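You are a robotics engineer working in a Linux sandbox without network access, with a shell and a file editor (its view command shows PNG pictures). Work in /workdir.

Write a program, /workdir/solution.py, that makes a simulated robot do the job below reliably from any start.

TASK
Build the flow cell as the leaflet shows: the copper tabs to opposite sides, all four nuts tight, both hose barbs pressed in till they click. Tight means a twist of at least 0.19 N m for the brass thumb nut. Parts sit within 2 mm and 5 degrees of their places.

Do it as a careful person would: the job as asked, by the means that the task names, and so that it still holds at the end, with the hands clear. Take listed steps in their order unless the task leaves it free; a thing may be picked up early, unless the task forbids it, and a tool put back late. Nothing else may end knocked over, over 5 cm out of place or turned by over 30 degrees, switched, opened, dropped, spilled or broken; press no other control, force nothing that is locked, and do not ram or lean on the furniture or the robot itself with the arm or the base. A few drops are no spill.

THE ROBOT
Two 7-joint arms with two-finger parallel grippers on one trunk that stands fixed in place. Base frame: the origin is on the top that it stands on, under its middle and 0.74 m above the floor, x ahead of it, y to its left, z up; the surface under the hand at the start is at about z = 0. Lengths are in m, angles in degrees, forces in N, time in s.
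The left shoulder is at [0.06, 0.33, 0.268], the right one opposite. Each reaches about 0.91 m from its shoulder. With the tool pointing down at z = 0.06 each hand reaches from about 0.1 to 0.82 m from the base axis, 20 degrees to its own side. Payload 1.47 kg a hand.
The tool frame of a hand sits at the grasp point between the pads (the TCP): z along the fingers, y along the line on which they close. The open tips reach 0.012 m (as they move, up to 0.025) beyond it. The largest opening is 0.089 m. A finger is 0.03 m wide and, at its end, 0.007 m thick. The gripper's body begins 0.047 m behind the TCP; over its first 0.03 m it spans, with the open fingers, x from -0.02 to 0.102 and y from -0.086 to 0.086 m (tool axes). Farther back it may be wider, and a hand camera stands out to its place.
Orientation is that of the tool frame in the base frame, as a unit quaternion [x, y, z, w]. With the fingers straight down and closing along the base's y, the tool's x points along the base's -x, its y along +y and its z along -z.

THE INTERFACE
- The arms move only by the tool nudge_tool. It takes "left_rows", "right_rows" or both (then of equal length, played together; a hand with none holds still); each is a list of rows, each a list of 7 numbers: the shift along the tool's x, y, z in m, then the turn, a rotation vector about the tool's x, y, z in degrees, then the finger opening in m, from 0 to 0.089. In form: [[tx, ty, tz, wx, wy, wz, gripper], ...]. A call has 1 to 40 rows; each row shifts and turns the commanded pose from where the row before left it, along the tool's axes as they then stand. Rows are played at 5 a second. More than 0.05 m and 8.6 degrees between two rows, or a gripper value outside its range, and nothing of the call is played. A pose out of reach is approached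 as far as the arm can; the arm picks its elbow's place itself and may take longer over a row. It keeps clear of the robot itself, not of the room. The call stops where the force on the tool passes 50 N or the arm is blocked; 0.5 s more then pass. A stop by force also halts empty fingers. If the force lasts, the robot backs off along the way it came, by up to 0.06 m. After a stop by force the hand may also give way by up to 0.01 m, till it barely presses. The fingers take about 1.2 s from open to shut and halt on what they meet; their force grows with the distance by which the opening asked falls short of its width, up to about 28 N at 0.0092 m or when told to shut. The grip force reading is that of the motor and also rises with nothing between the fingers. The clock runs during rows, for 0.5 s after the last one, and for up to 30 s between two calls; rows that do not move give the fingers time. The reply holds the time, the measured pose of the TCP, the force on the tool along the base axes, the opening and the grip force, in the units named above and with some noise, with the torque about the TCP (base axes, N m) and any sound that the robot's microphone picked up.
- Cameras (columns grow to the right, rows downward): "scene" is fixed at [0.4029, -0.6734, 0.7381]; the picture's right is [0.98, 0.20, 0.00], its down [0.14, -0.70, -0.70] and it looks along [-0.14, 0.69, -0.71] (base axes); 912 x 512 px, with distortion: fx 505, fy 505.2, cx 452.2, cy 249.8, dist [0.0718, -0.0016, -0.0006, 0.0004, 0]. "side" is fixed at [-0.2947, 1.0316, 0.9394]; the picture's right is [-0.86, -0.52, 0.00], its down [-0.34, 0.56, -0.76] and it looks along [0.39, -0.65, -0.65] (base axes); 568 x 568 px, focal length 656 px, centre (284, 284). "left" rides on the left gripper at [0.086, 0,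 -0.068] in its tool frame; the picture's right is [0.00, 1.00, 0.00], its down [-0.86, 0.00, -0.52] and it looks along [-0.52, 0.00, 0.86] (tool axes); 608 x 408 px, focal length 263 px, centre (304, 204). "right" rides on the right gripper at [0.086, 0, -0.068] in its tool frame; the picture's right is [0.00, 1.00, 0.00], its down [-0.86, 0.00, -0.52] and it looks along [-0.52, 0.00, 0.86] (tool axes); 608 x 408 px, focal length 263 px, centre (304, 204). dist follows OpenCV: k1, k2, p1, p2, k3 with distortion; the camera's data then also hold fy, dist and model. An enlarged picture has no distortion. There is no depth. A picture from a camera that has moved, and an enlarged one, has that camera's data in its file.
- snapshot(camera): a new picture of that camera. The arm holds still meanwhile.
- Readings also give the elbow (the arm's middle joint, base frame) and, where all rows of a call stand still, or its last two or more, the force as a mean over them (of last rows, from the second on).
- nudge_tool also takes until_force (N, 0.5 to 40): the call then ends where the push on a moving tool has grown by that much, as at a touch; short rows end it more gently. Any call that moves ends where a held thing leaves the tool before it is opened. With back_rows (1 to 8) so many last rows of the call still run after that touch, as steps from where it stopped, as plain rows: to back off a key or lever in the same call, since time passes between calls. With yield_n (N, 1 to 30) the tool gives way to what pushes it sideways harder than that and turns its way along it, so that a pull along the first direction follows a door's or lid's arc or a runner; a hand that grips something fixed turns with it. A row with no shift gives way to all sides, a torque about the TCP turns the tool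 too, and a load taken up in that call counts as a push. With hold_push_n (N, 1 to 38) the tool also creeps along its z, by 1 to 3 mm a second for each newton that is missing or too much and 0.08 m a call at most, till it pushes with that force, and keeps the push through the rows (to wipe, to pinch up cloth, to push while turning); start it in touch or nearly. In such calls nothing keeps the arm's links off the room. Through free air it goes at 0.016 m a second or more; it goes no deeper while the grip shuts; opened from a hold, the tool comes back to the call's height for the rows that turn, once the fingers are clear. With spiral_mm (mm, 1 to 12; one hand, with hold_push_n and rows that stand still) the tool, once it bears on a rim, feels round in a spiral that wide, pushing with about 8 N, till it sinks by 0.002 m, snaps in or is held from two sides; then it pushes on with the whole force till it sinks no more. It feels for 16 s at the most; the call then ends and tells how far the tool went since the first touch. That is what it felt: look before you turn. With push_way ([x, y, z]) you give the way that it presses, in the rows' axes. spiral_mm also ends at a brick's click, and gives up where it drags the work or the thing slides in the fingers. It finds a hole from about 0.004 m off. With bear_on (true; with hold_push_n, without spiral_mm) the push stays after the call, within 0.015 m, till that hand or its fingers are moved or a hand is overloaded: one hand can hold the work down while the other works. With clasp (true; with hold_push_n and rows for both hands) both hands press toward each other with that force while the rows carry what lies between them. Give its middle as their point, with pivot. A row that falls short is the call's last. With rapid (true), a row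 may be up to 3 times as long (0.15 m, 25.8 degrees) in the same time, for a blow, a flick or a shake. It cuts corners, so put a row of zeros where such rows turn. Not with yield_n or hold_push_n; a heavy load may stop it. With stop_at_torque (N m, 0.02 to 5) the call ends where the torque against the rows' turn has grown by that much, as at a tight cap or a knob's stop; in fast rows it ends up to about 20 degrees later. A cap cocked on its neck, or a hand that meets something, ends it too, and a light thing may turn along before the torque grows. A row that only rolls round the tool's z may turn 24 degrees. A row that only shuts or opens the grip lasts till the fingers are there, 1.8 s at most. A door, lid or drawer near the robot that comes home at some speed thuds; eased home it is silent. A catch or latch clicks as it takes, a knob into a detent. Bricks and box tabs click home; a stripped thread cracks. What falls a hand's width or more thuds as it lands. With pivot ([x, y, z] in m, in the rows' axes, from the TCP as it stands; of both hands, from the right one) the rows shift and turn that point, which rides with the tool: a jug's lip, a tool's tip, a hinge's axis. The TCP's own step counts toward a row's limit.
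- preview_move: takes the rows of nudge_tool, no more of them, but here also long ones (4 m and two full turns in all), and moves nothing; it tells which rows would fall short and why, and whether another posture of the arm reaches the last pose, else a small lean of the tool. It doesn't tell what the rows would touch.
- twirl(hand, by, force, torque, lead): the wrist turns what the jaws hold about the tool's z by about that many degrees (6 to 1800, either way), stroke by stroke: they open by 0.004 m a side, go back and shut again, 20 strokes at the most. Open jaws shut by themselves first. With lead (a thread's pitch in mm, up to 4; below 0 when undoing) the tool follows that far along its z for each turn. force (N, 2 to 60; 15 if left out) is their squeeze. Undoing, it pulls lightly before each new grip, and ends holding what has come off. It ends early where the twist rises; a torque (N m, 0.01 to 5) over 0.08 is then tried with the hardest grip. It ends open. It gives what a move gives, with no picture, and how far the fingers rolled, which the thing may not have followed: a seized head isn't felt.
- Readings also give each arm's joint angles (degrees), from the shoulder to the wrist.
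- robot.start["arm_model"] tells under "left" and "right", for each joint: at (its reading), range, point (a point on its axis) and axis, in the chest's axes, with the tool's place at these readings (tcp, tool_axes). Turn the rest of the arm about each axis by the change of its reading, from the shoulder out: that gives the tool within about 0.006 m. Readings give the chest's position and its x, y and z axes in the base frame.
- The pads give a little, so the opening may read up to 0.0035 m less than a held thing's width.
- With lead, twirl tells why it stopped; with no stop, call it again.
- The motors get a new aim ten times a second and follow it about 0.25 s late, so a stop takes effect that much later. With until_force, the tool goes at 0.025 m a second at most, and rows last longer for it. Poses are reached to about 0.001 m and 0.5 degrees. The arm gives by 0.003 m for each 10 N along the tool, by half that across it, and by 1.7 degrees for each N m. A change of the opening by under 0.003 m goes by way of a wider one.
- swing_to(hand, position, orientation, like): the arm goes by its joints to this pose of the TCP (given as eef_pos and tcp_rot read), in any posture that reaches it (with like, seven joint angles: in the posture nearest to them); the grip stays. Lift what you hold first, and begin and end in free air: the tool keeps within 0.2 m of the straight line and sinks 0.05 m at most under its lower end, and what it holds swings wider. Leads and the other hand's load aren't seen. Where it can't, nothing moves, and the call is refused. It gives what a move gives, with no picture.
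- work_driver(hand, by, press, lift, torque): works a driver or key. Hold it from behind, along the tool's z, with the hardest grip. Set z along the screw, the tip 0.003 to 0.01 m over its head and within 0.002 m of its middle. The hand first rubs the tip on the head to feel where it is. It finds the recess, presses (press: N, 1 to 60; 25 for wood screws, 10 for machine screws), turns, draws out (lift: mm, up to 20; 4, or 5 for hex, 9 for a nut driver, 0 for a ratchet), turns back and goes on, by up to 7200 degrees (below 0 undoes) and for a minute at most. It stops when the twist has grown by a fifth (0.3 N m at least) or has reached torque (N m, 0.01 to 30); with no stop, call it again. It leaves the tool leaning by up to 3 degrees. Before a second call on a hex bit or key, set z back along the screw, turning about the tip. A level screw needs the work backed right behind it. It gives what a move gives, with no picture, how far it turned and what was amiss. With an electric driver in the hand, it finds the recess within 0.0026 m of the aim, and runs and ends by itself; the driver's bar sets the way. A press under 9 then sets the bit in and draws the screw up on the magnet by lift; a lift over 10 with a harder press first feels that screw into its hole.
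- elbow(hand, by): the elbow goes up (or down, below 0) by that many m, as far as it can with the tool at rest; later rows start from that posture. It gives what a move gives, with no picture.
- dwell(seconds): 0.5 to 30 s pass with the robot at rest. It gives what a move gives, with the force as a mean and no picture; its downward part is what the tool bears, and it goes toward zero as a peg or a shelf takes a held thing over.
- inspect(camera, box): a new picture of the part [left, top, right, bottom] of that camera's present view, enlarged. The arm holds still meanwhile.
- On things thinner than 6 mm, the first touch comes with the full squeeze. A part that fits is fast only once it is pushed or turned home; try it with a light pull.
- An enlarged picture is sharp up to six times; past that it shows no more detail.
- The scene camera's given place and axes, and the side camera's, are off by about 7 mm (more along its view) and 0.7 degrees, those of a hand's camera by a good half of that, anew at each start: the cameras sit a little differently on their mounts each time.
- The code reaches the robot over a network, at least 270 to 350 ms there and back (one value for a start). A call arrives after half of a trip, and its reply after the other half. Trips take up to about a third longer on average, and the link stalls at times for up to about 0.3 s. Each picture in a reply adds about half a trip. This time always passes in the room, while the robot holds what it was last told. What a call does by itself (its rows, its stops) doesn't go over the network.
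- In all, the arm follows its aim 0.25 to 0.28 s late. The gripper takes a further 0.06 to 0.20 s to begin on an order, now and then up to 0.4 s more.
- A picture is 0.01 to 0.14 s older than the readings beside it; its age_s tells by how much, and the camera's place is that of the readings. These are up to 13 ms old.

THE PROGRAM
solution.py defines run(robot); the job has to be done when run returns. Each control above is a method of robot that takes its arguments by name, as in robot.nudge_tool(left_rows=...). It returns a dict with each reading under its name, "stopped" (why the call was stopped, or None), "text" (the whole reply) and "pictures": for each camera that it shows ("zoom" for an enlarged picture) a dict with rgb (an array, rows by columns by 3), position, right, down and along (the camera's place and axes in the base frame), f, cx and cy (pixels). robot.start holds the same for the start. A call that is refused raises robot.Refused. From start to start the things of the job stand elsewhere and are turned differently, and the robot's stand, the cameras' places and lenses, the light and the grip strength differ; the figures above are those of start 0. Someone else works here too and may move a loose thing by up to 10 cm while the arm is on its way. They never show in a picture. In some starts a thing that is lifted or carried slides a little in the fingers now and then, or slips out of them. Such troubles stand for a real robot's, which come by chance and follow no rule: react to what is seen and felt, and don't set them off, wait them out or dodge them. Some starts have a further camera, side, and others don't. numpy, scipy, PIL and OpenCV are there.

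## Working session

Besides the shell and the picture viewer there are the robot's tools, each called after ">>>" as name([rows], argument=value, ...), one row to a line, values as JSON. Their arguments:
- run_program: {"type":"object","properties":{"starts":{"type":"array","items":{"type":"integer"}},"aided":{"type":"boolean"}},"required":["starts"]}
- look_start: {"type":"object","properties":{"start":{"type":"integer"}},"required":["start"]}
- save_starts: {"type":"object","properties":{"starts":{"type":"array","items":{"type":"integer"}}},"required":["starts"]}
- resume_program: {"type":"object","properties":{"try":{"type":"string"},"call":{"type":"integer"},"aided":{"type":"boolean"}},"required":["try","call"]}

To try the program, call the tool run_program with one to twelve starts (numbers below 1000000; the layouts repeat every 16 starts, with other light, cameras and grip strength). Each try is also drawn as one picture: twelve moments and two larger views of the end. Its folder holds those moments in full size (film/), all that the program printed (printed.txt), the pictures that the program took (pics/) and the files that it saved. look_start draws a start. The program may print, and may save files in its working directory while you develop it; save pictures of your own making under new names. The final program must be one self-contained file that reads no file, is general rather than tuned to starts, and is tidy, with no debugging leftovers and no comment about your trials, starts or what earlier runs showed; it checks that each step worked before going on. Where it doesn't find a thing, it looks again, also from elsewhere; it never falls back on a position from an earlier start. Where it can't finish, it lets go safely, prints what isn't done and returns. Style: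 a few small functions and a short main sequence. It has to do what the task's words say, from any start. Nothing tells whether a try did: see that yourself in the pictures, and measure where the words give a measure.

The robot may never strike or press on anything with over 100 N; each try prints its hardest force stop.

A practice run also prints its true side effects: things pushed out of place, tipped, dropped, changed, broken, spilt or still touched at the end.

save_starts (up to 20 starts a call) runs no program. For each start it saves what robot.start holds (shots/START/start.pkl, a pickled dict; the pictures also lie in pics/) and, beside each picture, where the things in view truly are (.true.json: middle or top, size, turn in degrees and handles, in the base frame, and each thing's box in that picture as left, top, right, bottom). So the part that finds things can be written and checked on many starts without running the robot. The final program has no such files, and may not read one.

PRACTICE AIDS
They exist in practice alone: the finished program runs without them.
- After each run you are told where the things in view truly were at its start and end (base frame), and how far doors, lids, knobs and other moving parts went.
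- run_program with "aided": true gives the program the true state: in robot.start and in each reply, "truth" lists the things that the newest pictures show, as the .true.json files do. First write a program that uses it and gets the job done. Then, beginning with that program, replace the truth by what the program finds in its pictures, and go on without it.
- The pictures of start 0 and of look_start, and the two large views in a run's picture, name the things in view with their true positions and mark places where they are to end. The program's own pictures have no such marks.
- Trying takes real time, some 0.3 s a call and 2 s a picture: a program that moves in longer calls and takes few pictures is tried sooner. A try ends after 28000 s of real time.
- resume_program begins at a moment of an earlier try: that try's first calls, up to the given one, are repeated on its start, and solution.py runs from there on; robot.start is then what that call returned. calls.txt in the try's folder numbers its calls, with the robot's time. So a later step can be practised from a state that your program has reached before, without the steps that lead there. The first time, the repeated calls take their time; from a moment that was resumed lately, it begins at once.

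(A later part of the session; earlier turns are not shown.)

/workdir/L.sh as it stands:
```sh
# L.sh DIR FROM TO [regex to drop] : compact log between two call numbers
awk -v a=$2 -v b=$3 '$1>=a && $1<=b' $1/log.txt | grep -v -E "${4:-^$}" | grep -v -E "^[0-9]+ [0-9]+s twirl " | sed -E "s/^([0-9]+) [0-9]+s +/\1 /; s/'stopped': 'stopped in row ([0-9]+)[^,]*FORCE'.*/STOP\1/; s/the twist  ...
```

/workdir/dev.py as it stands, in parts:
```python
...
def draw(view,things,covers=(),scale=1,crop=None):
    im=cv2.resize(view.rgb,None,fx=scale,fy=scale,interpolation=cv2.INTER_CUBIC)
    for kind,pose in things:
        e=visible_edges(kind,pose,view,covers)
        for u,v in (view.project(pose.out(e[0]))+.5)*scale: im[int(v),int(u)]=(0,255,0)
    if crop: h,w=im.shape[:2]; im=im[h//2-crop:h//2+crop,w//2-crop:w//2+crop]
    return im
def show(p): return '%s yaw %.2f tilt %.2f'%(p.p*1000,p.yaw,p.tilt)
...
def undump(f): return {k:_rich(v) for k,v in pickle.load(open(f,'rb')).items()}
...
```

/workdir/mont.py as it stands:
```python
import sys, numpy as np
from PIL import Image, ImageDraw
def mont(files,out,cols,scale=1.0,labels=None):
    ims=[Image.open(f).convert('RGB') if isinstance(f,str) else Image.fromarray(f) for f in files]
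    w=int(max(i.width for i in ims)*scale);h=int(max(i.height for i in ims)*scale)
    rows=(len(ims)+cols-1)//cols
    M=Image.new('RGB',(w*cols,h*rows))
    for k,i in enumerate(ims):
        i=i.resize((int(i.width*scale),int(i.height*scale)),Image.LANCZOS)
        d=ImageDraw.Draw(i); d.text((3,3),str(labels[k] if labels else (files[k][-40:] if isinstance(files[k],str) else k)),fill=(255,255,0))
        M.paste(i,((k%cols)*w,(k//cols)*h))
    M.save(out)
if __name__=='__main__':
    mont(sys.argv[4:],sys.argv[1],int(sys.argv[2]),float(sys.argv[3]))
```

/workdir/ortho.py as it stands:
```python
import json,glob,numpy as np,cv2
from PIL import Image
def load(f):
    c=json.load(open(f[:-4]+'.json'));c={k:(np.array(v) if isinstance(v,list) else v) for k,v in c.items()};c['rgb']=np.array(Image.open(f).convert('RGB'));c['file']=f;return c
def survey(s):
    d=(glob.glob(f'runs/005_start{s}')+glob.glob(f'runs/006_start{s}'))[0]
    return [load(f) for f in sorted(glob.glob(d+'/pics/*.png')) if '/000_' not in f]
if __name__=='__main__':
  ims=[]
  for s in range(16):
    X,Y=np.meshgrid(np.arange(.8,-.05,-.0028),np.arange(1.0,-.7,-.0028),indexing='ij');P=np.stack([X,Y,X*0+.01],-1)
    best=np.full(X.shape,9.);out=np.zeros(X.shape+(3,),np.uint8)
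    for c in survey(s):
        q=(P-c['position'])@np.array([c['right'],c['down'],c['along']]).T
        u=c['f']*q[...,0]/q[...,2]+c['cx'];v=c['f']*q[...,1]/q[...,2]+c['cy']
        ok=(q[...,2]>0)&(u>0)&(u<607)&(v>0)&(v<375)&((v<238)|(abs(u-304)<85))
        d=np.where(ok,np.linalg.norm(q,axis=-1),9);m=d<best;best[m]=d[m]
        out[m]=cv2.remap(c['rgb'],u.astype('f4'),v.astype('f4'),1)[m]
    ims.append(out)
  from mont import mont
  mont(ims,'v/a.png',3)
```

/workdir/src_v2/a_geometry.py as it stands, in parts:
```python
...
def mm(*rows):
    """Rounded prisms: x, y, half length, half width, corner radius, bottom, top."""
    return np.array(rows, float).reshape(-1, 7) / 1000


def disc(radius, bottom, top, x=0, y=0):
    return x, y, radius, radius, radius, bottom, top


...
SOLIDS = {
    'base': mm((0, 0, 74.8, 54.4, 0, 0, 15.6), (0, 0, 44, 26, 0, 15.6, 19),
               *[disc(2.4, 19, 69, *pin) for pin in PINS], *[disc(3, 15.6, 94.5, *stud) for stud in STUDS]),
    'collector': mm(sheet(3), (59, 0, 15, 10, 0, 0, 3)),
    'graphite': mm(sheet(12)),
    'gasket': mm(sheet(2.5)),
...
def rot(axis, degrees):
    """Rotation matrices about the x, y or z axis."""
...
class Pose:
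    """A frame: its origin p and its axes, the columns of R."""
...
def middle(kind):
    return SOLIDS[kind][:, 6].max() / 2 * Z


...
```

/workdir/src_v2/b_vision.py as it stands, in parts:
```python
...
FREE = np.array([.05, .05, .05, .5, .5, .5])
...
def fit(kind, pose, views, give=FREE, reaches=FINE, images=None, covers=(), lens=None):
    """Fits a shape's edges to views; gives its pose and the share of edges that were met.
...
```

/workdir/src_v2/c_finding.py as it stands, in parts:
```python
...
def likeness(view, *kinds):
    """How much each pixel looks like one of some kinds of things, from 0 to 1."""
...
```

```bash
cd /workdir && W=230 sh L.sh runs/023_start4 100 199 '^$' | sed -E 's/ J \[[^]]*\]//'
```

```text
100 r nudge 7 (359.0 266.9 117.2 y-161.5 t0.3) F [0.4 0.8 0. ] w62.1/0 
101 hover (357.4 267.7 16.8 y18.6 t0.4) 0.994
102 r nudge 3 (356.7 266.4 67.0 y-161.5 t0.3) F [ 0.1 -0.2 -0.1] w62.1/0 
103 r nudge 6 {uf4} (359.1 269.4 47.5 y-161.5 t0.3) F [-0.1 0.5 0.9] w62.1/0 
104 r nudge 7 {uf4} (358.0 267.4 42.4 y-161.5 t0.3) F [-0.5 0.5 0.7] w62.1/0 
104 early 0.014
105 r nudge 2 (358.3 268.1 42.6 y-161.4 t0.4) F [ 0.2 -0.4 1.2] w52.2/27 
106 r nudge 4 (357.1 267.3 52.3 y-161.4 t0.3) F [-1. 0.2 0.2] w52.2/27 
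107 r nudge 2 (357.7 267.5 78.5 y-161.4 t0.3) F [ 0.2 -0.5 -0.3] w52.2/27 
107 set down [1.327 (380.0 130.0 0.0 y-60.0 t0.0)]
108 r elbow 0 {'by': 0.2} (357.8 267.3 77.3 y-161.4 t0.3) F [ 0.8 -0.7 -0.4] w52.2/26 {'right hand out of reach, approached as far as the arm can': 'row 1'} 
110 r nudge 13 (378.5 129.8 67.3 y120.0 t0.1) F [-0.4 0.6 -0.3] w0.2/21 {'stopped': 'stopped in row 13 (right hand): the held thing left the tool', 'stopped in row 13 (right hand)': 'the held thing le
110 TROUBLE uncovering the parts the right hand was stopped in row 13 (right hand): the held thing left the tool; the commanded pose is now the measured one
111 r nudge 2 (378.5 129.8 67.3 y120.0 t0.1) F [ 0.1 -0.4 0.4] w0.2/20 
112 r nudge 2 (378.5 129.8 67.2 y120.0 t0.1) F [0. 0.5 0.6] w0.2/21 
113 r nudge 2 (378.5 129.8 67.2 y120.0 t0.1) F [-0.2 0.2 0.6] w57.6/0 
114 r nudge 4 (377.9 130.1 79.6 y120.0 t0.1) F [ 0.4 -0.3 0.7] w57.6/0 
115 r nudge 2 (377.0 130.4 122.7 y120.0 t0.1) F [-0.1 1. -0.2] w57.6/0 
117 r nudge 6 (336.5 201.0 192.2 y120.0 t10.8) F [-0.6 -0.1 -0.3] w88.6/0 
118 sighted graphite [[-0.821 (375.9 142.5 0.0 y126.0 t0.0)] [-0.415 (353.4 187.5 52.0 y126.0 t0.0)] [-0.210 (395.9 95.0 0.0 y108.0 t0.0)]]
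121 r nudge 16 (313.8 88.7 154.3 y-139.9 t10.8) F [-0.7 -0.3 0.1] w88.6/0 
122 sighted graphite [[-0.885 (373.4 140.0 0.0 y126.0 t0.0)] [-0.273 (343.4 187.5 91.0 y96.0 t0.0)] [-0.254 (328.4 115.0 52.0 y138.0 t0.0)]]
123 measured [[(376.6 140.2 -0.2 y124.5 t0.0) 0.904 graphite]]
123 ==== collector (390.0 425.0 13.0 y0.0 t0.0)
125 r nudge 39 (196.5 -619.9 345.8 y-65.0 t0.2) F [-0.7 -0.4 0.3] w88.6/0 
127 l nudge 14 (404.2 505.3 163.9 y79.7 t10.6) F [-0.2 0.9 0. ] w88.9/0 
128 sighted collector [[-0.941 (387.5 415.0 0.0 y0.0 t0.0)] [-0.280 (435.0 432.5 13.0 y-162.0 t0.0)] [-0.259 (425.0 347.5 13.0 y-162.0 t0.0)]]
131 l nudge 13 (470.4 412.4 152.5 y-0.1 t11.0) F [ 0.7 -0.4 0.3] w88.9/0 
132 sighted collector [[-0.939 (387.5 427.5 13.0 y-6.0 t0.0)] [-0.268 (437.5 430.0 13.0 y-168.0 t0.0)] [-0.213 (432.5 335.0 13.0 y162.0 t0.0)]]
133 measured [[(388.2 428.1 14.9 y-3.8 t0.0) 0.847 collector]]
133 plan left (0.0 0.0 20.3 y-0.0 t0.0) (388.2 428.1 35.2 y-3.8 t0.0)
135 l nudge 6 (388.7 427.0 110.5 y-3.7 t0.0) F [0.2 0.7 1. ] w62.2/0 
136 hover (388.0 427.5 14.0 y-3.7 t0.2) 0.971
137 l nudge 3 (389.5 429.3 59.6 y-3.7 t0.1) F [-0.9 -0.3 -0.1] w62.2/0 
138 l nudge 6 {uf4} (386.6 427.6 41.2 y-3.7 t0.1) F [ 0.1 0.2 -0.2] w62.2/0 
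139 l nudge 7 {uf4} (387.7 428.2 35.7 y-4.1 t0.0) F [ 0.7 -1.1 0.2] w62.2/0 
139 early 0.462
140 l nudge 2 (387.8 428.2 35.7 y-4.1 t0.1) F [-0.6 -0.5 0. ] w52.0/27 
141 l nudge 4 (386.8 427.3 45.9 y-4.1 t0.2) F [ 0.2 0.4 -0.9] w52.0/27 
142 l nudge 2 (387.4 428.1 70.3 y-4.1 t0.4) F [-0.6 1.1 -1. ] w52.0/28 
144 l nudge 16 (265.9 99.6 139.1 y84.1 t0.5) F [ 0.7 0.6 -0.1] w11.8/2 {'stopped': 'stopped in row 15 (left hand): the held thing left the tool', 'stopped in row 15 (left hand)': 'the held thing left the 
144 TROUBLE putting in the collector the left hand was stopped in row 15 (left hand): the held thing left the tool; the commanded pose is now the measured one
145 l nudge 2 (266.4 100.3 139.0 y84.0 t0.5) F [-0.4 0.2 -0.2] w0.0/21 
146 l nudge 2 (266.4 100.3 139.0 y84.0 t0.5) F [-0.1 -0.2 0.3] w0.0/21 
147 l nudge 2 (266.4 100.3 138.9 y84.0 t0.5) F [ 0. 0.6 -0.4] w58.6/0 
148 l nudge 4 (266.5 99.1 151.2 y84.0 t0.5) F [-0.3 -0.5 -1. ] w58.6/0 
149 l nudge 2 (263.2 99.9 192.0 y84.0 t0.5) F [ 0.1 0.5 -0.1] w58.6/0 
149 ==== collector (266.6 100.8 35.0 y84.0 t0.0)
151 l nudge 23 (196.4 624.1 349.1 y65.0 t0.1) F [-0.7 -0.4 -0.1] w58.6/0 
153 r nudge 40 (271.5 -51.6 206.0 y-118.8 t9.5) F [-0.5 -0.6 0.1] w88.6/0 
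154 r nudge 7 (280.4 21.0 183.9 y-80.0 t10.5) F [ 0.1 -0.6 -0.5] w88.6/0 
155 sighted collector [[-0.120 (271.6 165.8 0.0 y-72.0 t0.0)]]
157 r elbow 0 {'by': 0.2} (280.3 20.9 183.9 y-80.0 t10.5) F [-0.1 0.8 0.4] w88.6/0 {'right hand out of reach, approached as far as the arm can': 'row 1'} 
159 r nudge 39 (355.1 165.3 151.5 y0.1 t10.9) F [-0.6 -0.4 -0.5] w88.6/0 
160 sighted collector [[-0.406 (254.1 85.8 13.0 y18.0 t0.0)] [-0.326 (331.6 140.8 91.0 y-72.0 t0.0)] [-0.261 (281.6 128.3 39.0 y114.0 t0.0)]]
161 measured [[(239.4 78.4 6.2 y21.0 t14.9) 0.950 collector]]
161 TROUBLE putting in the collector no hand gets at it
161 ==== collector (239.4 78.4 6.2 y21.0 t14.9)
163 r nudge 6 (324.2 78.2 156.5 y0.1 t10.9) F [-0.1 0.5 -0.4] w88.6/0 
164 sighted collector [[-0.612 (244.3 113.8 13.0 y-24.0 t0.0)] [-0.198 (239.3 191.3 0.0 y156.0 t0.0)] [-0.192 (294.3 106.3 13.0 y-162.0 t0.0)]]
167 r nudge 31 (180.0 59.6 162.7 y-139.8 t10.8) F [ 0.2 -0.2 -0.1] w88.6/0 
168 sighted collector [[-0.213 (281.8 106.3 13.0 y-174.0 t0.0)] [-0.091 (234.3 193.8 0.0 y156.0 t0.0)] [-0.086 (344.3 81.3 0.0 y114.0 t0.0)]]
169 measured [[(284.6 115.9 -7.9 y-158.4 t8.9) 0.625 collector]]
170 r elbow 0 {'by': 0.2} (180.1 59.7 162.8 y-139.8 t10.8) F [ 0.3 -0.2 -0.3] w88.6/0 {'right hand out of reach, approached as far as the arm can': 'row 1'} 
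172 r nudge 39 (323.6 35.1 164.6 y-59.9 t10.9) F [ 0.6 1.6 -0.1] w88.6/0 
173 sighted collector [[-0.230 (259.3 123.8 13.0 y108.0 t0.0)] [-0.143 (241.8 171.3 0.0 y-60.0 t0.0)]]
174 measured [[(262.2 128.5 13.5 y114.2 t0.0) 0.268 collector]]
176 r nudge 21 (272.6 204.5 163.4 y80.0 t10.8) F [-0.1 -0.7 -0.6] w88.6/0 
177 sighted collector [[-0.273 (259.3 123.8 13.0 y108.0 t0.0)] [-0.125 (241.8 173.8 0.0 y-60.0 t0.0)]]
178 measured [[(246.7 163.5 12.3 y90.1 t55.0) 0.599 collector]]
178 plan right (32.7 -0.0 24.4 y-0.0 t45.0) (246.3 162.3 53.1 y89.4 t10.0)
180 r nudge 6 (243.5 149.6 128.0 y89.7 t10.1) F [-0.3 0.8 -0.5] w62.6/0 
181 hover (246.8 163.3 12.3 y90.1 t55.1) 0.071
181 TROUBLE putting in the collector it has moved
182 r nudge 4 (244.1 144.0 157.7 y89.7 t10.1) F [ 0. -1.1 0.1] w62.6/0 
183 r nudge 2 (245.2 144.0 188.7 y89.7 t10.1) F [-0.3 -0.6 0.3] w62.6/0 
183 ==== collector (246.7 163.5 12.3 y90.1 t55.0)
185 r nudge 8 (289.0 235.1 160.8 y59.9 t11.0) F [-0.1 -0.9 -0.3] w88.4/0 
186 sighted collector [[-0.563 (256.7 122.3 13.0 y-102.0 t0.0)] [-0.133 (234.2 167.3 13.0 y-42.0 t0.0)]]
189 r nudge 13 (334.2 92.2 163.4 y-19.8 t10.9) F [-0.3 -0.8 -0.7] w88.4/0 
190 sighted collector [[-0.430 (256.7 124.8 13.0 y-102.0 t0.0)] [-0.148 (226.7 164.8 0.0 y-42.0 t0.0)]]
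191 measured [[(250.1 128.4 4.7 y-103.8 t21.9) 0.427 collector]]
193 r nudge 14 (242.2 46.5 163.9 y-99.8 t11.1) F [ 0. -0.8 0.6] w88.4/0 
194 sighted collector [[-0.282 (256.7 124.8 13.0 y-102.0 t0.0)]]
195 measured [[(231.6 131.8 9.1 y-91.0 t7.6) 0.520 collector]]
197 r nudge 38 (175.2 126.2 163.2 y-179.9 t10.9) F [0.1 0. 0.4] w88.4/0 
198 sighted collector [[-0.196 (256.7 124.8 13.0 y-102.0 t0.0)]]
199 measured [[(244.8 118.0 36.3 y-88.7 t47.4) 0.288 collector]]
199 TROUBLE putting in the collector it is not where it seemed to be
199 ==== collector (385.0 340.0 13.0 y0.0 t0.0)
```

```bash
cd /workdir && ls runs/023_start4/k*_1[4-9]?_*; ls runs/023_start15/k*_{8[1-9]?,9[0-3]?}_*
```

```text
runs/023_start4/k011_161_collector.jpg
runs/023_start4/k012_161_collector.jpg
runs/023_start4/k013_169_collector.jpg
runs/023_start4/k014_169_collector.jpg
runs/023_start4/k015_174_collector.jpg
runs/023_start4/k016_174_collector.jpg
runs/023_start4/k017_178_collector.jpg
runs/023_start4/k018_178_collector.jpg
runs/023_start4/k019_181_hovercollector.jpg
runs/023_start4/k020_191_collector.jpg
runs/023_start4/k021_191_collector.jpg
runs/023_start4/k022_195_collector.jpg
runs/023_start4/k023_195_collector.jpg
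runs/023_start4/k024_199_collector.jpg
runs/023_start4/k025_199_collector.jpg
runs/023_start15/k121_815_cellnut.jpg
runs/023_start15/k122_817_cellnut.jpg
runs/023_start15/k123_821_cellnut.jpg
runs/023_start15/k124_828_cellnut.jpg
runs/023_start15/k125_836_nut.jpg
runs/023_start15/k126_836_nut.jpg
runs/023_start15/k127_844_nut.jpg
runs/023_start15/k128_844_nut.jpg
runs/023_start15/k129_847_hovernut.jpg
runs/023_start15/k130_855_nut.jpg
runs/023_start15/k131_855_nut.jpg
runs/023_start15/k132_858_hovernut.jpg
runs/023_start15/k133_869_nut.jpg
runs/023_start15/k134_869_nut.jpg
runs/023_start15/k135_873_nut.jpg
runs/023_start15/k136_873_nut.jpg
runs/023_start15/k137_876_hovernut.jpg
runs/023_start15/k138_885_cellnut.jpg
runs/023_start15/k139_887_cellnut.jpg
runs/023_start15/k140_896_cellnut.jpg
runs/023_start15/k141_904_nut.jpg
runs/023_start15/k142_904_nut.jpg
runs/023_start15/k143_907_hovernut.jpg
runs/023_start15/k144_916_nut.jpg
runs/023_start15/k145_916_nut.jpg
runs/023_start15/k146_919_hovernut.jpg
runs/023_start15/k147_928_cellnut.jpg
runs/023_start15/k148_930_cellnut.jpg
runs/023_start15/k149_936_lostnut.jpg
```

```bash
cd /workdir && python3 mont.py v/a.png 4 0.62 runs/023_start4/k01[1-8]*.jpg runs/023_start4/k02[0-3]*.jpg && python3 mont.py v/b.png 4 0.62 runs/023_start15/k12[1-8]*.jpg runs/023_start15/k13[3489]*.jpg runs/023_start15/k14[0-2]*.jpg runs/023_start15/k147*.jpg; W=200 sh L.sh runs/023_start15 794 907 'sighted' | sed -E 's/ J \[[^]]*\]//' | grep -v nudge
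```

```text
794 mark (309.6 478.6 0.0 y90.4 t0.0) 0.546
794 cell nut (52.2 32.7 87.7 y19.7 t0.4) 0.763 moved 1.160
794 ==== nut (530.0 180.0 0.0 y0.0 t0.0)
802 measured [[(531.6 178.6 -0.5 y72.6 t0.0) 0.800 nut]]
802 plan left (0.0 0.0 32.4 y150.0 t0.0) (531.6 178.6 31.8 y-137.4 t0.0)
805 hover (532.0 179.2 -0.6 y72.6 t0.1) 0.864
808 early 1.059
815 mark (309.5 480.0 0.0 y90.4 t0.0) 0.688
815 cell nut (-57.2 -33.4 111.2 y-137.2 t5.0) 0.714 moved 2.133
817 mark (306.4 481.1 -0.0 y93.3 t0.0) 0.771
817 cell nut (-58.8 -34.8 98.8 y-142.9 t1.2) 0.724 moved 3.217
819 entry (-51.8 -34.0 92.7 y-140.0 t0.1) [0. 0.]
821 mark (312.9 486.5 -0.0 y90.2 t0.0) 0.709
821 cell nut (-55.9 -29.9 100.3 y-130.6 t4.4) 0.712 moved 1.109
823 entry (-51.6 -33.3 89.5 y-140.1 t0.1) [0. 0.]
824 seated (-51.5 -33.2 89.1 y-140.1 t0.1) False
828 mark (309.2 486.3 -0.0 y90.3 t0.0) 0.713
828 cell nut (-50.9 -39.4 89.7 y-140.1 t1.1) 0.339 moved 3.200
828 TROUBLE putting in the nut it is not seen in its place
828 ==== nut (346.2 434.2 88.6 y-49.8 t0.0)
836 measured [[(342.6 396.5 35.8 y90.1 t76.7) 0.615 nut]]
836 TROUBLE putting in the nut no hand gets at it
836 ==== nut (342.6 396.5 35.8 y90.1 t76.7)
844 measured [[(271.8 573.7 58.8 y97.1 t43.6) 0.727 nut]]
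844 plan left (3.1 0.8 35.4 y-165.0 t15.0) (267.7 600.1 82.3 y-66.6 t29.3)
847 hover (271.9 573.3 58.9 y97.1 t43.6) 0.017
847 TROUBLE putting in the nut it has moved
847 ==== nut (271.8 573.7 58.8 y97.1 t43.6)
855 measured [[(459.8 565.5 -28.0 y39.7 t7.3) 0.929 nut]]
855 plan left (0.0 0.0 32.4 y135.0 t0.0) (463.0 568.2 4.1 y174.5 t7.3)
858 hover (459.9 565.5 -28.0 y39.7 t7.3) 0.062
858 TROUBLE putting in the nut it has moved
860 ==== nut (459.8 565.5 -28.0 y39.7 t7.3)
861 l elbow 0 {'by': 0.2} (474.1 575.6 139.0 y174.7 t7.5) F [-0.4 -0.2 -0.2] w35.8/0 
869 measured [[(475.8 562.6 62.5 y-97.3 t68.4) 0.455 nut]]
873 measured [[(439.0 580.6 -0.3 y109.8 t0.0) 0.729 nut]]
873 plan left (0.0 0.0 32.4 y-0.0 t0.0) (439.0 580.6 32.1 y109.8 t0.0)
876 hover (439.0 580.1 -0.5 y109.9 t0.1) 0.917
879 early 0.104
885 mark (309.2 485.1 -0.0 y90.4 t0.0) 0.766
885 cell nut (-55.0 -31.9 111.0 y-19.9 t1.3) 0.780 moved 3.370
887 mark (309.1 485.1 -0.0 y90.6 t0.0) 0.807
887 cell nut (-53.7 -32.5 100.3 y-20.0 t1.0) 0.814 moved 0.626
891 entry (-50.7 -33.0 89.4 y-20.0 t0.0) [0. 0.]
892 seated (-50.3 -34.1 89.1 y-20.0 t0.2) False
896 mark (308.9 485.3 0.0 y90.6 t0.0) 0.693
896 cell nut (-45.8 -33.7 90.5 y-22.6 t7.6) 0.847 moved 6.965
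896 TROUBLE putting in the nut it is not seen in its place
896 ==== nut (343.1 439.7 90.5 y68.0 t7.6)
904 measured [[(264.8 522.7 70.2 y-170.4 t42.5) 0.784 nut]]
904 plan left (2.3 2.3 35.4 y-135.0 t15.0) (240.0 516.2 94.8 y54.8 t33.3)
907 hover (264.8 522.7 70.1 y-170.4 t42.5) 0.135
907 TROUBLE putting in the nut it has moved
907 ==== nut (264.8 522.7 70.2 y-170.4 t42.5)
```

View /workdir/v/a.png

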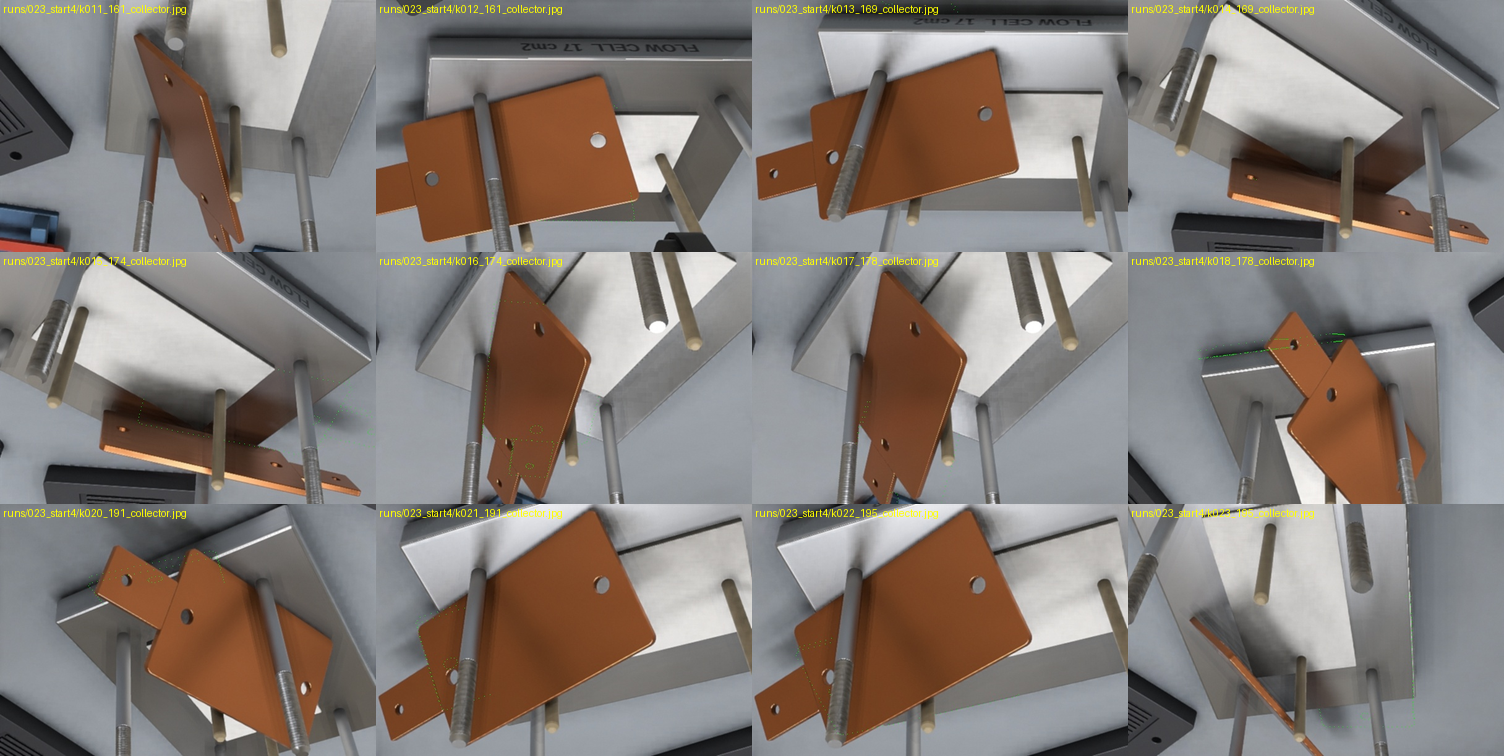

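View /workdir/v/b.png

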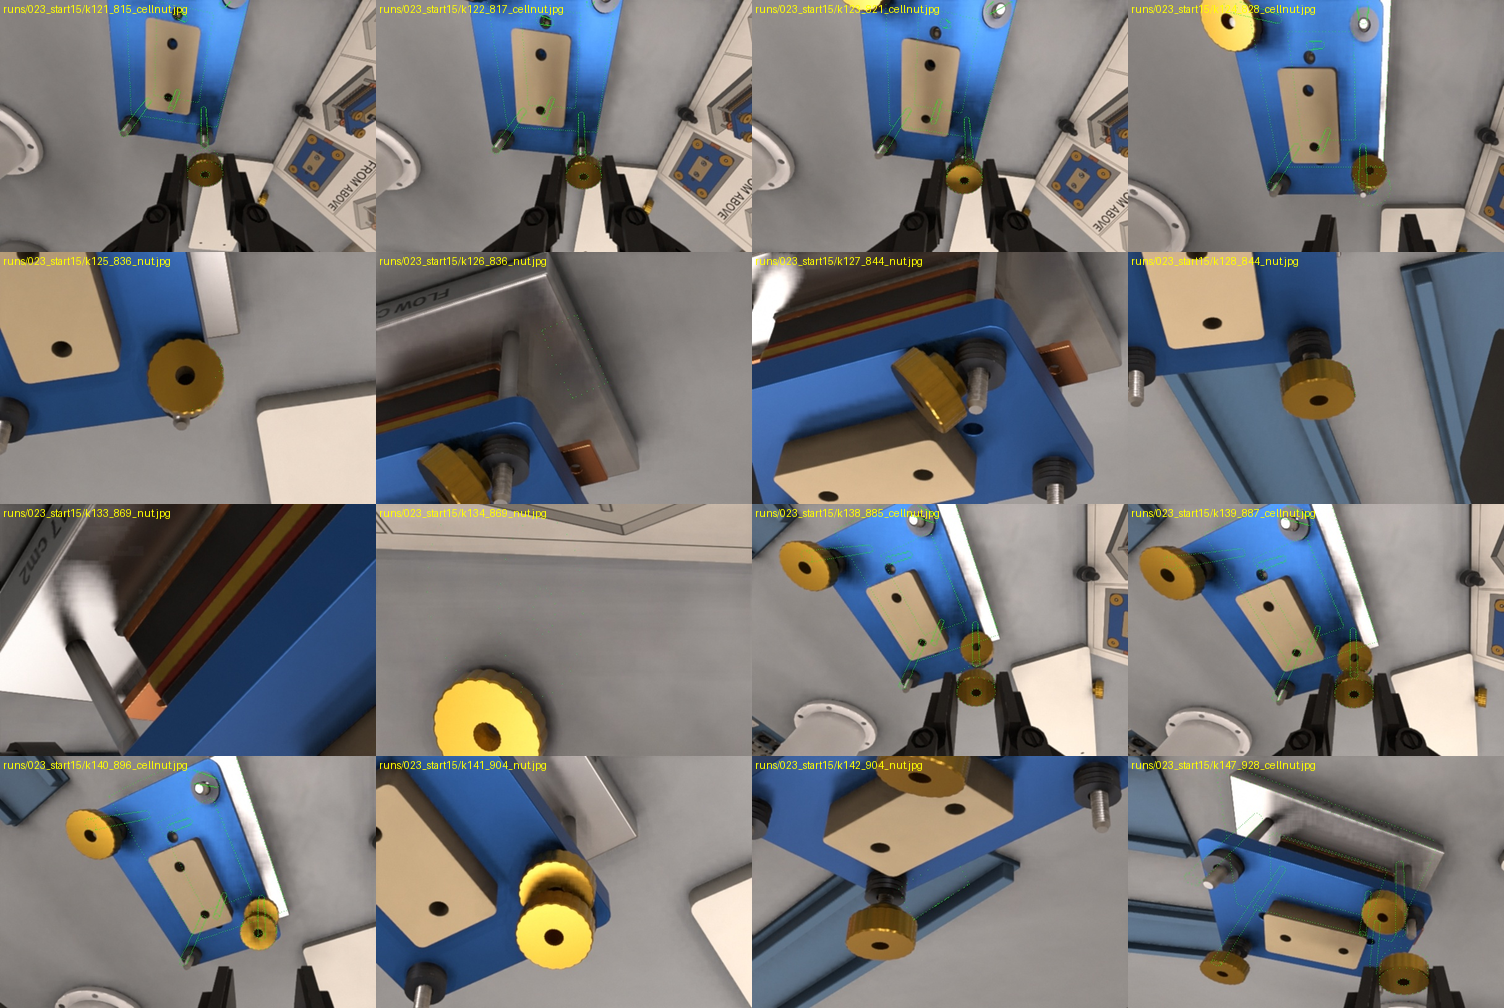

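```bash
cd /workdir && for f in runs/02[234]_start*/log.txt; do grep -q "held thing" $f && { echo $f; grep -B6 -E "nudge.*held thing" $f | grep nudge | sed -E "s/ J \[[^]]*\]//; s/\{'stopped': 'stopped in (row [0-9]+).*/SLIP \1/; s/  +/ /g" | cut -c1-150; }; done; grep -l thud runs/0*/log.txt; grep -h "heard" runs/02[234]*/log.txt | sed -E "s/.*'heard'/heard/" | sort | uniq -c
```

```text
runs/022_start5/log.txt
100 201s l nudge 6 {'until_force': 4} (422.2 383.3 42.2 y-87.6 t0.1) F [ 0.3 -0.1 -0.3] w62.0/0 
101 203s l nudge 2 (422.3 383.4 41.4 y-87.5 t0.3) F [-0.4 -1. 0.1] w52.1/28 J 
102 205s l nudge 4 (423.1 384.0 51.8 y-87.5 t0.3) F [-0.6 -0.8 -0.1] w52.1/27 J 
103 206s l nudge 2 (421.7 383.4 77.7 y-87.5 t0.3) F [-0.1 0.2 -1.8] w52.1/27 J 
105 210s l nudge 17 (337.1 206.0 167.7 y-119.6 t0.4) F [-2.2 -0.7 -1.4] w0.0/15 SLIP row 10
235 475s l nudge 7 {'until_force': 4} (177.6 628.8 34.1 y91.3 t15.0) F [ 0. 0. -0.3] w62.4/0 
236 477s l nudge 7 {'until_force': 4} (176.9 627.3 28.3 y91.3 t15.0) F [0. 0.1 0.8] w62.4/0 
237 479s l nudge 2 (176.8 627.3 28.4 y91.2 t14.9) F [ 0.3 0.4 -0.6] w51.8/27 J 
238 480s l nudge 4 (176.0 629.2 38.7 y91.1 t14.8) F [ 0.1 0.2 -0.6] w51.8/27 J 
239 482s l nudge 2 (175.1 631.0 63.3 y91.2 t14.9) F [ 0.2 -0.1 -0.1] w51.8/27 J 
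241 487s l nudge 28 (328.0 374.5 173.3 y-17.2 t15.0) F [-0.3 -0.1 0.8] w0.0/15 SLIP row 19
361 686s r nudge 6 {'until_force': 4} (252.0 326.0 39.1 y-4.2 t0.1) F [ 0.1 -0.5 0. ] w62.2/0 
362 688s r nudge 6 {'until_force': 4} (250.8 326.5 34.6 y-4.2 t0.1) F [0.8 0.4 1.2] w62.2/0 
363 690s r nudge 2 (251.0 326.5 36.8 y-4.1 t0.0) F [-0.7 0.1 4.5] w51.9/27 J 
364 692s r nudge 4 (251.0 326.4 42.6 y-4.1 t0.0) F [0.9 0.9 0.8] w51.9/27 J 
365 693s r nudge 2 (252.7 325.7 68.1 y-4.1 t0.0) F [ 0.4 -0.4 -0.4] w51.9/27 J 
367 696s r nudge 17 (257.5 307.3 170.1 y7.2 t0.0) F [ 1.2 -0.5 0.7] w8.4/1 SLIP row 6
runs/023_start4/log.txt
105 207s r nudge 2 (358.3 268.1 42.6 y-161.4 t0.4) F [ 0.2 -0.4 1.2] w52.2/27 J 
106 208s r nudge 4 (357.1 267.3 52.3 y-161.4 t0.3) F [-1. 0.2 0.2] w52.2/27 J 
107 209s r nudge 2 (357.7 267.5 78.5 y-161.4 t0.3) F [ 0.2 -0.5 -0.3] w52.2/27 J 
110 216s r nudge 13 (378.5 129.8 67.3 y120.0 t0.1) F [-0.4 0.6 -0.3] w0.2/21 SLIP row 13
138 261s l nudge 6 {'until_force': 4} (386.6 427.6 41.2 y-3.7 t0.1) F [ 0.1 0.2 -0.2] w62.2/0 
139 264s l nudge 7 {'until_force': 4} (387.7 428.2 35.7 y-4.1 t0.0) F [ 0.7 -1.1 0.2] w62.2/0 
140 266s l nudge 2 (387.8 428.2 35.7 y-4.1 t0.1) F [-0.6 -0.5 0. ] w52.0/27 J 
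141 267s l nudge 4 (386.8 427.3 45.9 y-4.1 t0.2) F [ 0.2 0.4 -0.9] w52.0/27 J 
142 268s l nudge 2 (387.4 428.1 70.3 y-4.1 t0.4) F [-0.6 1.1 -1. ] w52.0/28 J 
144 273s l nudge 16 (265.9 99.6 139.1 y84.1 t0.5) F [ 0.7 0.6 -0.1] w11.8/2 SLIP row 15
486 887s r nudge 7 {'until_force': 4} (421.1 -373.7 21.7 y-59.7 t0.1) F [-0.3 0.9 0. ] w62.0/0 
487 888s r nudge 2 (421.0 -373.7 21.7 y-59.7 t0.1) F [-0.5 0.1 0.9] w62.0/0 J 
488 890s r nudge 2 (421.5 -373.2 22.8 y-59.8 t0.0) F [-0.7 -0.4 2.6] w52.1/27 J 
489 892s r nudge 3 (421.4 -373.1 31.1 y-59.7 t0.0) F [ 1.1 0. -1.6] w52.1/28 J 
490 893s r nudge 2 (421.9 -373.3 56.5 y-59.7 t0.0) F [-0.2 0. -1.3] w52.1/27 J 
492 896s r nudge 23 (365.1 -213.2 78.8 y-6.8 t0.2) F [-0.5 -1.6 0.9] w0.1/15 SLIP row 10
runs/022_start5/log.txt
      1 heard: 'snap', 'stopped in row 10 (right hand)': "the force on the tool changed by as much as was asked; the commanded pose now lies on the row's line, as far along as the tool got"} 
      1 heard: 'snap', 'stopped in row 6 (left hand)': "the force on the tool changed by as much as was asked; the commanded pose now lies on the row's line, as far along as the tool got"} 
      3 heard: 'snap', 'stopped in row 6 (right hand)': "the force on the tool changed by as much as was asked; the commanded pose now lies on the row's line, as far along as the tool got"} 
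      1 heard: 'snap', 'stopped in row 7 (right hand)': "the force on the tool changed by as much as was asked; the commanded pose now lies on the row's line, as far along as the tool got"} 
      1 heard: 'thud', 'stopped in row 10 (left hand)': 'the held thing left the tool; the commanded pose is now the measured one'} 
      1 heard: 'thud', 'stopped in row 19 (left hand)': 'the held thing left the tool; the commanded pose is now the measured one'} 
      1 heard: 'thud', 'stopped in row 6 (right hand)': 'the held thing left the tool; the commanded pose is now the measured one'} 
```

```bash
cd /workdir && python3 - <<'E'
from dev import *
a=undump('runs/023_start15/d0844_nut.pkl')['close'];b=undump('runs/023_start15/d0904_nut.pkl')['close']
ims=[a[0].rgb,a[1].rgb,b[0].rgb,b[1].rgb]
cv2.imwrite('v/a.png',np.vstack([np.hstack(ims[:2]),np.hstack(ims[2:])])[...,::-1])
E
```

```text
(no output)
```

View /workdir/v/a.png

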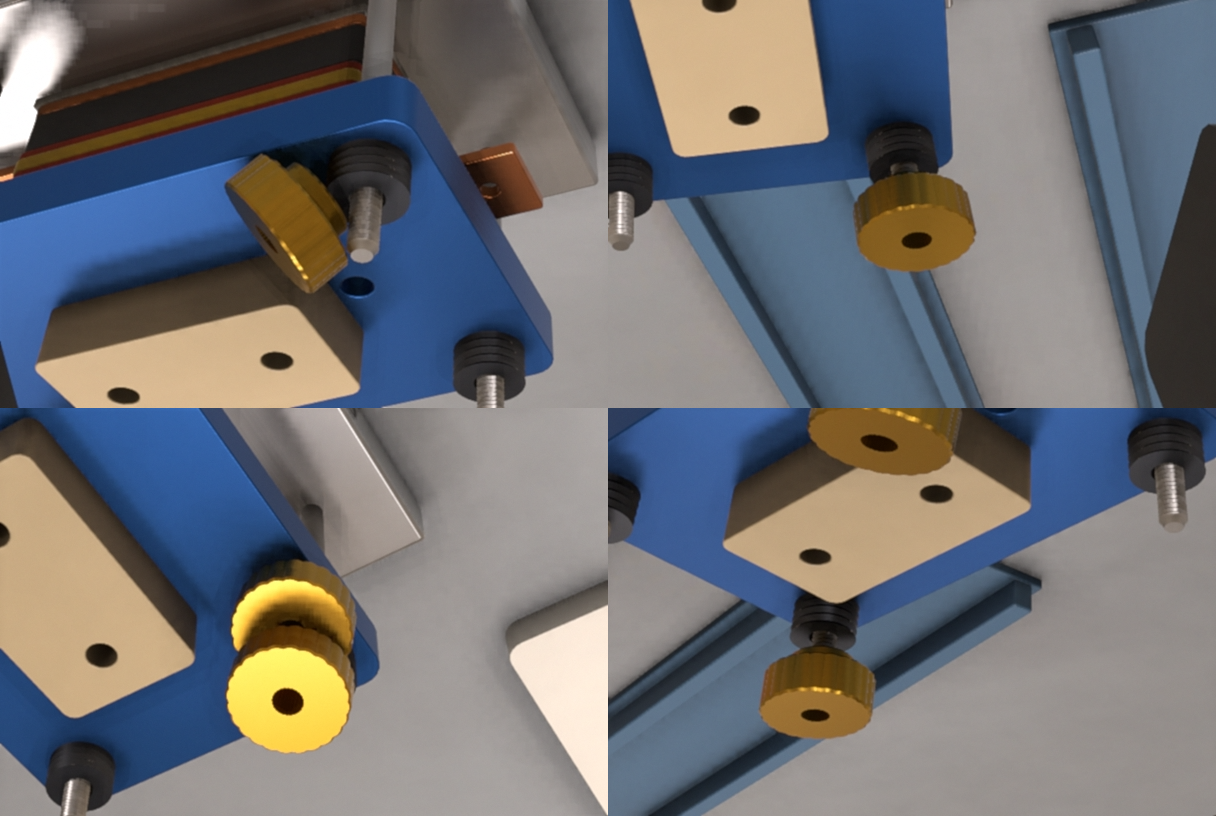

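```bash
cd /workdir && grep -E "====|TROUBLE|measured|plan " runs/022_start5/log.txt | cut -c1-140 | head -90
```

```text
86 176s measured [[(176.7 630.8 -0.2 y91.1 t0.0) 0.997 graphite]]
94 186s measured [[(421.7 383.7 15.5 y92.4 t0.0) 0.412 graphite]]
94 186s plan left (0.0 0.0 26.3 y180.0 t0.0) (421.7 383.7 41.8 y-87.6 t0.0)
105 210s     l nudge 17  (337.1 206.0 167.7 y-119.6 t0.4) F [-2.2 -0.7 -1.4] w0.0/15 J [87 -53 -56 151 -44 72 -58] {'stopped': 'stopped in r
105 210s TROUBLE uncovering the parts the left hand was stopped in row 10 (left hand): the held thing left the tool; the commanded pose is n
124 250s measured [[(397.7 339.9 6.7 y82.2 t12.5) 0.421 graphite]]
124 250s plan left (8.1 0.0 29.4 y180.0 t15.0) (398.1 341.5 37.2 y-97.7 t2.6)
186 359s ==== collector (407.5 532.5 13.0 y0.0 t0.0)
196 402s measured [[(406.3 533.7 13.8 y-3.1 t0.0) 0.965 collector]]
196 402s plan left (0.0 0.0 20.3 y180.0 t0.0) (406.3 533.7 34.2 y176.9 t0.0)
222 452s ==== graphite (177.5 627.5 0.0 y90.0 t0.0)
230 465s measured [[(176.7 630.7 -0.1 y91.1 t0.0) 0.995 graphite]]
230 465s plan left (-3.9 0.0 29.4 y-0.0 t15.0) (176.8 626.8 29.4 y91.1 t15.0)
241 487s     l nudge 28  (328.0 374.5 173.3 y-17.2 t15.0) F [-0.3 -0.1  0.8] w0.0/15 J [116 43 -126 147 24 75 -49] {'stopped': 'stopped in r
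241 487s TROUBLE putting in the graphite the left hand was stopped in row 19 (left hand): the held thing left the tool; the commanded pose i
245 493s ==== graphite (330.1 375.5 35.0 y-16.7 t0.0)
253 502s measured [[(300.6 466.9 18.8 y2.9 t10.4) 0.961 graphite]]
253 502s plan left (0.0 0.0 26.3 y180.0 t0.0) (300.2 462.2 44.7 y-177.1 t10.4)
282 554s ==== gasket (402.5 360.0 13.0 y0.0 t0.0)
290 566s measured [[(402.6 359.6 14.0 y-2.9 t0.0) 1.000 gasket]]
290 566s plan left (0.0 0.0 20.3 y-0.0 t0.0) (402.6 359.6 34.3 y-2.9 t0.0)
314 607s ==== membrane (280.0 582.5 13.0 y0.0 t0.0)
322 619s measured [[(280.7 580.3 13.8 y176.2 t0.0) 1.000 membrane]]
322 619s plan left (3.9 0.0 23.9 y180.0 t15.0) (276.9 580.5 37.7 y-3.8 t15.0)
346 659s ==== gasket (265.0 325.0 13.0 y174.0 t0.0)
356 677s measured [[(263.1 325.2 14.3 y175.8 t0.0) 0.994 gasket]]
356 677s plan right (12.0 0.0 20.3 y180.0 t0.0) (251.2 326.1 34.6 y-4.2 t0.0)
367 696s     r nudge 17  (257.5 307.3 170.1 y7.2 t0.0) F [ 1.2 -0.5  0.7] w8.4/1 J [-99 -45 166 63 10 74 61] {'stopped': 'stopped in row 6 (
367 696s TROUBLE putting in the gasket the right hand was stopped in row 6 (right hand): the held thing left the tool; the commanded pose is
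371 703s ==== gasket (269.1 309.1 35.0 y-172.8 t0.0)
379 711s measured [[(284.0 382.4 12.8 y149.9 t0.0) 0.944 gasket]]
379 711s plan left (0.0 0.0 20.3 y-0.0 t0.0) (284.0 382.4 33.1 y149.9 t0.0)
405 759s ==== graphite (262.5 27.5 0.0 y0.0 t0.0)
420 785s measured [[(260.7 30.5 -0.5 y-0.2 t0.0) 0.995 graphite]]
420 785s plan right (0.0 0.0 26.3 y180.0 t0.0) (260.7 30.5 25.8 y179.8 t0.0)
442 825s ==== collector (402.5 457.5 13.0 y0.0 t0.0)
452 844s measured [[(401.6 455.5 13.8 y3.0 t0.0) 0.939 collector]]
452 844s plan left (0.0 0.0 20.3 y-0.0 t0.0) (401.6 455.5 34.2 y3.0 t0.0)
475 882s ==== insulator (275.0 500.0 13.0 y174.0 t0.0)
483 892s measured [[(275.3 495.5 13.6 y175.9 t0.0) 0.992 insulator]]
483 892s plan left (3.9 0.0 24.4 y180.0 t15.0) (271.4 495.7 38.1 y-4.1 t15.0)
506 930s ==== end plate (115.0 142.5 0.0 y60.0 t0.0)
516 949s measured [[(114.2 141.8 0.0 y56.9 t0.0) 0.937 end plate]]
516 949s plan right (3.3 0.0 41.0 y180.0 t15.0) (116.0 144.6 41.0 y-123.1 t15.0)
539 990s TROUBLE putting in the end plate it is not seen in its place
539 990s ==== end plate (309.2 177.5 67.0 y90.1 t13.5)
548 1013s measured [[(310.0 180.3 62.6 y90.1 t0.0) 0.920 end plate]]
548 1013s plan right (0.0 0.0 37.9 y-0.0 t0.0) (310.0 180.3 100.5 y90.1 t0.0)
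560 1035s TROUBLE putting in the end plate the base is not made out
569 1052s ==== end plate (240.3 -70.5 6.9 y149.9 t0.2)
577 1062s measured [[(241.8 -70.2 3.6 y149.5 t0.0) 0.897 end plate]]
577 1062s plan right (0.0 0.0 37.9 y180.0 t0.0) (241.8 -70.2 41.5 y-30.5 t0.0)
589 1085s TROUBLE putting in the end plate the base is not made out
598 1103s ==== end plate (241.3 -70.2 11.6 y150.1 t0.2)
606 1112s measured [[(240.1 -69.3 -0.4 y149.8 t0.0) 0.914 end plate]]
606 1112s plan right (0.0 0.0 37.9 y180.0 t0.0) (240.1 -69.3 37.5 y-30.2 t0.0)
618 1134s TROUBLE putting in the end plate the base is not made out
628 1155s ==== end plate (239.2 -68.6 -0.4 y150.0 t0.2)
636 1163s measured [[(240.1 -67.8 -0.3 y149.7 t0.0) 0.896 end plate]]
636 1163s plan right (0.0 0.0 37.9 y180.0 t0.0) (240.1 -67.8 37.6 y-30.3 t0.0)
650 1188s TROUBLE putting in the end plate the base is not made out
659 1204s ==== end plate (240.0 -69.4 37.4 y-120.2 t0.1)
667 1214s measured [[(246.1 -68.6 -0.6 y59.2 t0.0) 0.876 end plate]]
667 1214s plan right (0.0 0.0 37.9 y180.0 t0.0) (246.1 -68.6 37.3 y-120.8 t0.0)
679 1242s TROUBLE putting in the end plate the base is not made out
688 1260s ==== end plate (241.2 -72.0 6.7 y149.8 t0.5)
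696 1268s measured [[(243.5 -72.2 3.8 y149.4 t0.0) 0.938 end plate]]
696 1268s plan right (0.0 0.0 37.9 y-0.0 t0.0) (243.5 -72.2 41.7 y149.4 t0.0)
708 1290s TROUBLE putting in the end plate the base is not made out
717 1306s ==== end plate (240.6 -70.5 3.6 y150.2 t0.1)
725 1315s measured [[(240.5 -70.0 -0.5 y149.9 t0.0) 0.873 end plate]]
725 1315s plan right (0.0 0.0 37.9 y180.0 t0.0) (240.5 -70.0 37.4 y-30.1 t0.0)
737 1338s TROUBLE putting in the end plate the base is not made out
```

```bash
cd /workdir && cat > t8.py <<'E'
from dev import *
a=undump('runs/023_start15/d0844_nut.pkl')['close'][0];b=undump('runs/023_start15/d0904_nut.pkl')['close']
c=undump('runs/023_start15/d0836_nut.pkl')['close']
views=[a,c[0],c[1]]
best=(None,0)
SOLIDS['nut']=mm(disc(12.8,4,13),disc(7.5,0,4))
for yaw in range(0,360,45):
  for tilt in (25,45):
    for dz in (0,.004):
        R=rot('z',yaw)@rot('y',tilt);p=Pose(np.array([.347,.447,.084+dz])-R@middle('nut'),R)
        p=fit('nut',p,views,FREE,(.006,.005,.004,.003,.003),[likeness(v,'nut') for v in views])[0]
        f=fit('nut',p,views)
        if f[1]>best[1]: best=f
print(show(best[0]),best[1])
for r in (6.5,7,7.5,8,8.5):
  row=[]
  for h in (3,3.5,4,4.5,5):
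    SOLIDS['nut']=mm(disc(12.8,h,13),disc(r,0,h));row.append(fit('nut',best[0],views)[1])
  print(r,np.round(row,2))
SOLIDS['nut']=mm(disc(12.8,4,13),disc(7.5,0,4))
cv2.imwrite('v/a.png',np.hstack([draw(v,[('nut',best[0])]) for v in views])[...,::-1])
E
python3 t8.py
```

```text
[346.05 434.73  81.96] yaw 101.69 tilt 51.00 0.8465909090909091
6.5 [0.81 0.82 0.89 0.83 0.8 ]
7 [0.85 0.85 0.92 0.93 0.84]
7.5 [0.88 0.85 0.92 0.92 0.83]
8 [0.88 0.84 0.95 0.87 0.84]
8.5 [0.84 0.84 0.92 0.86 0.84]
```

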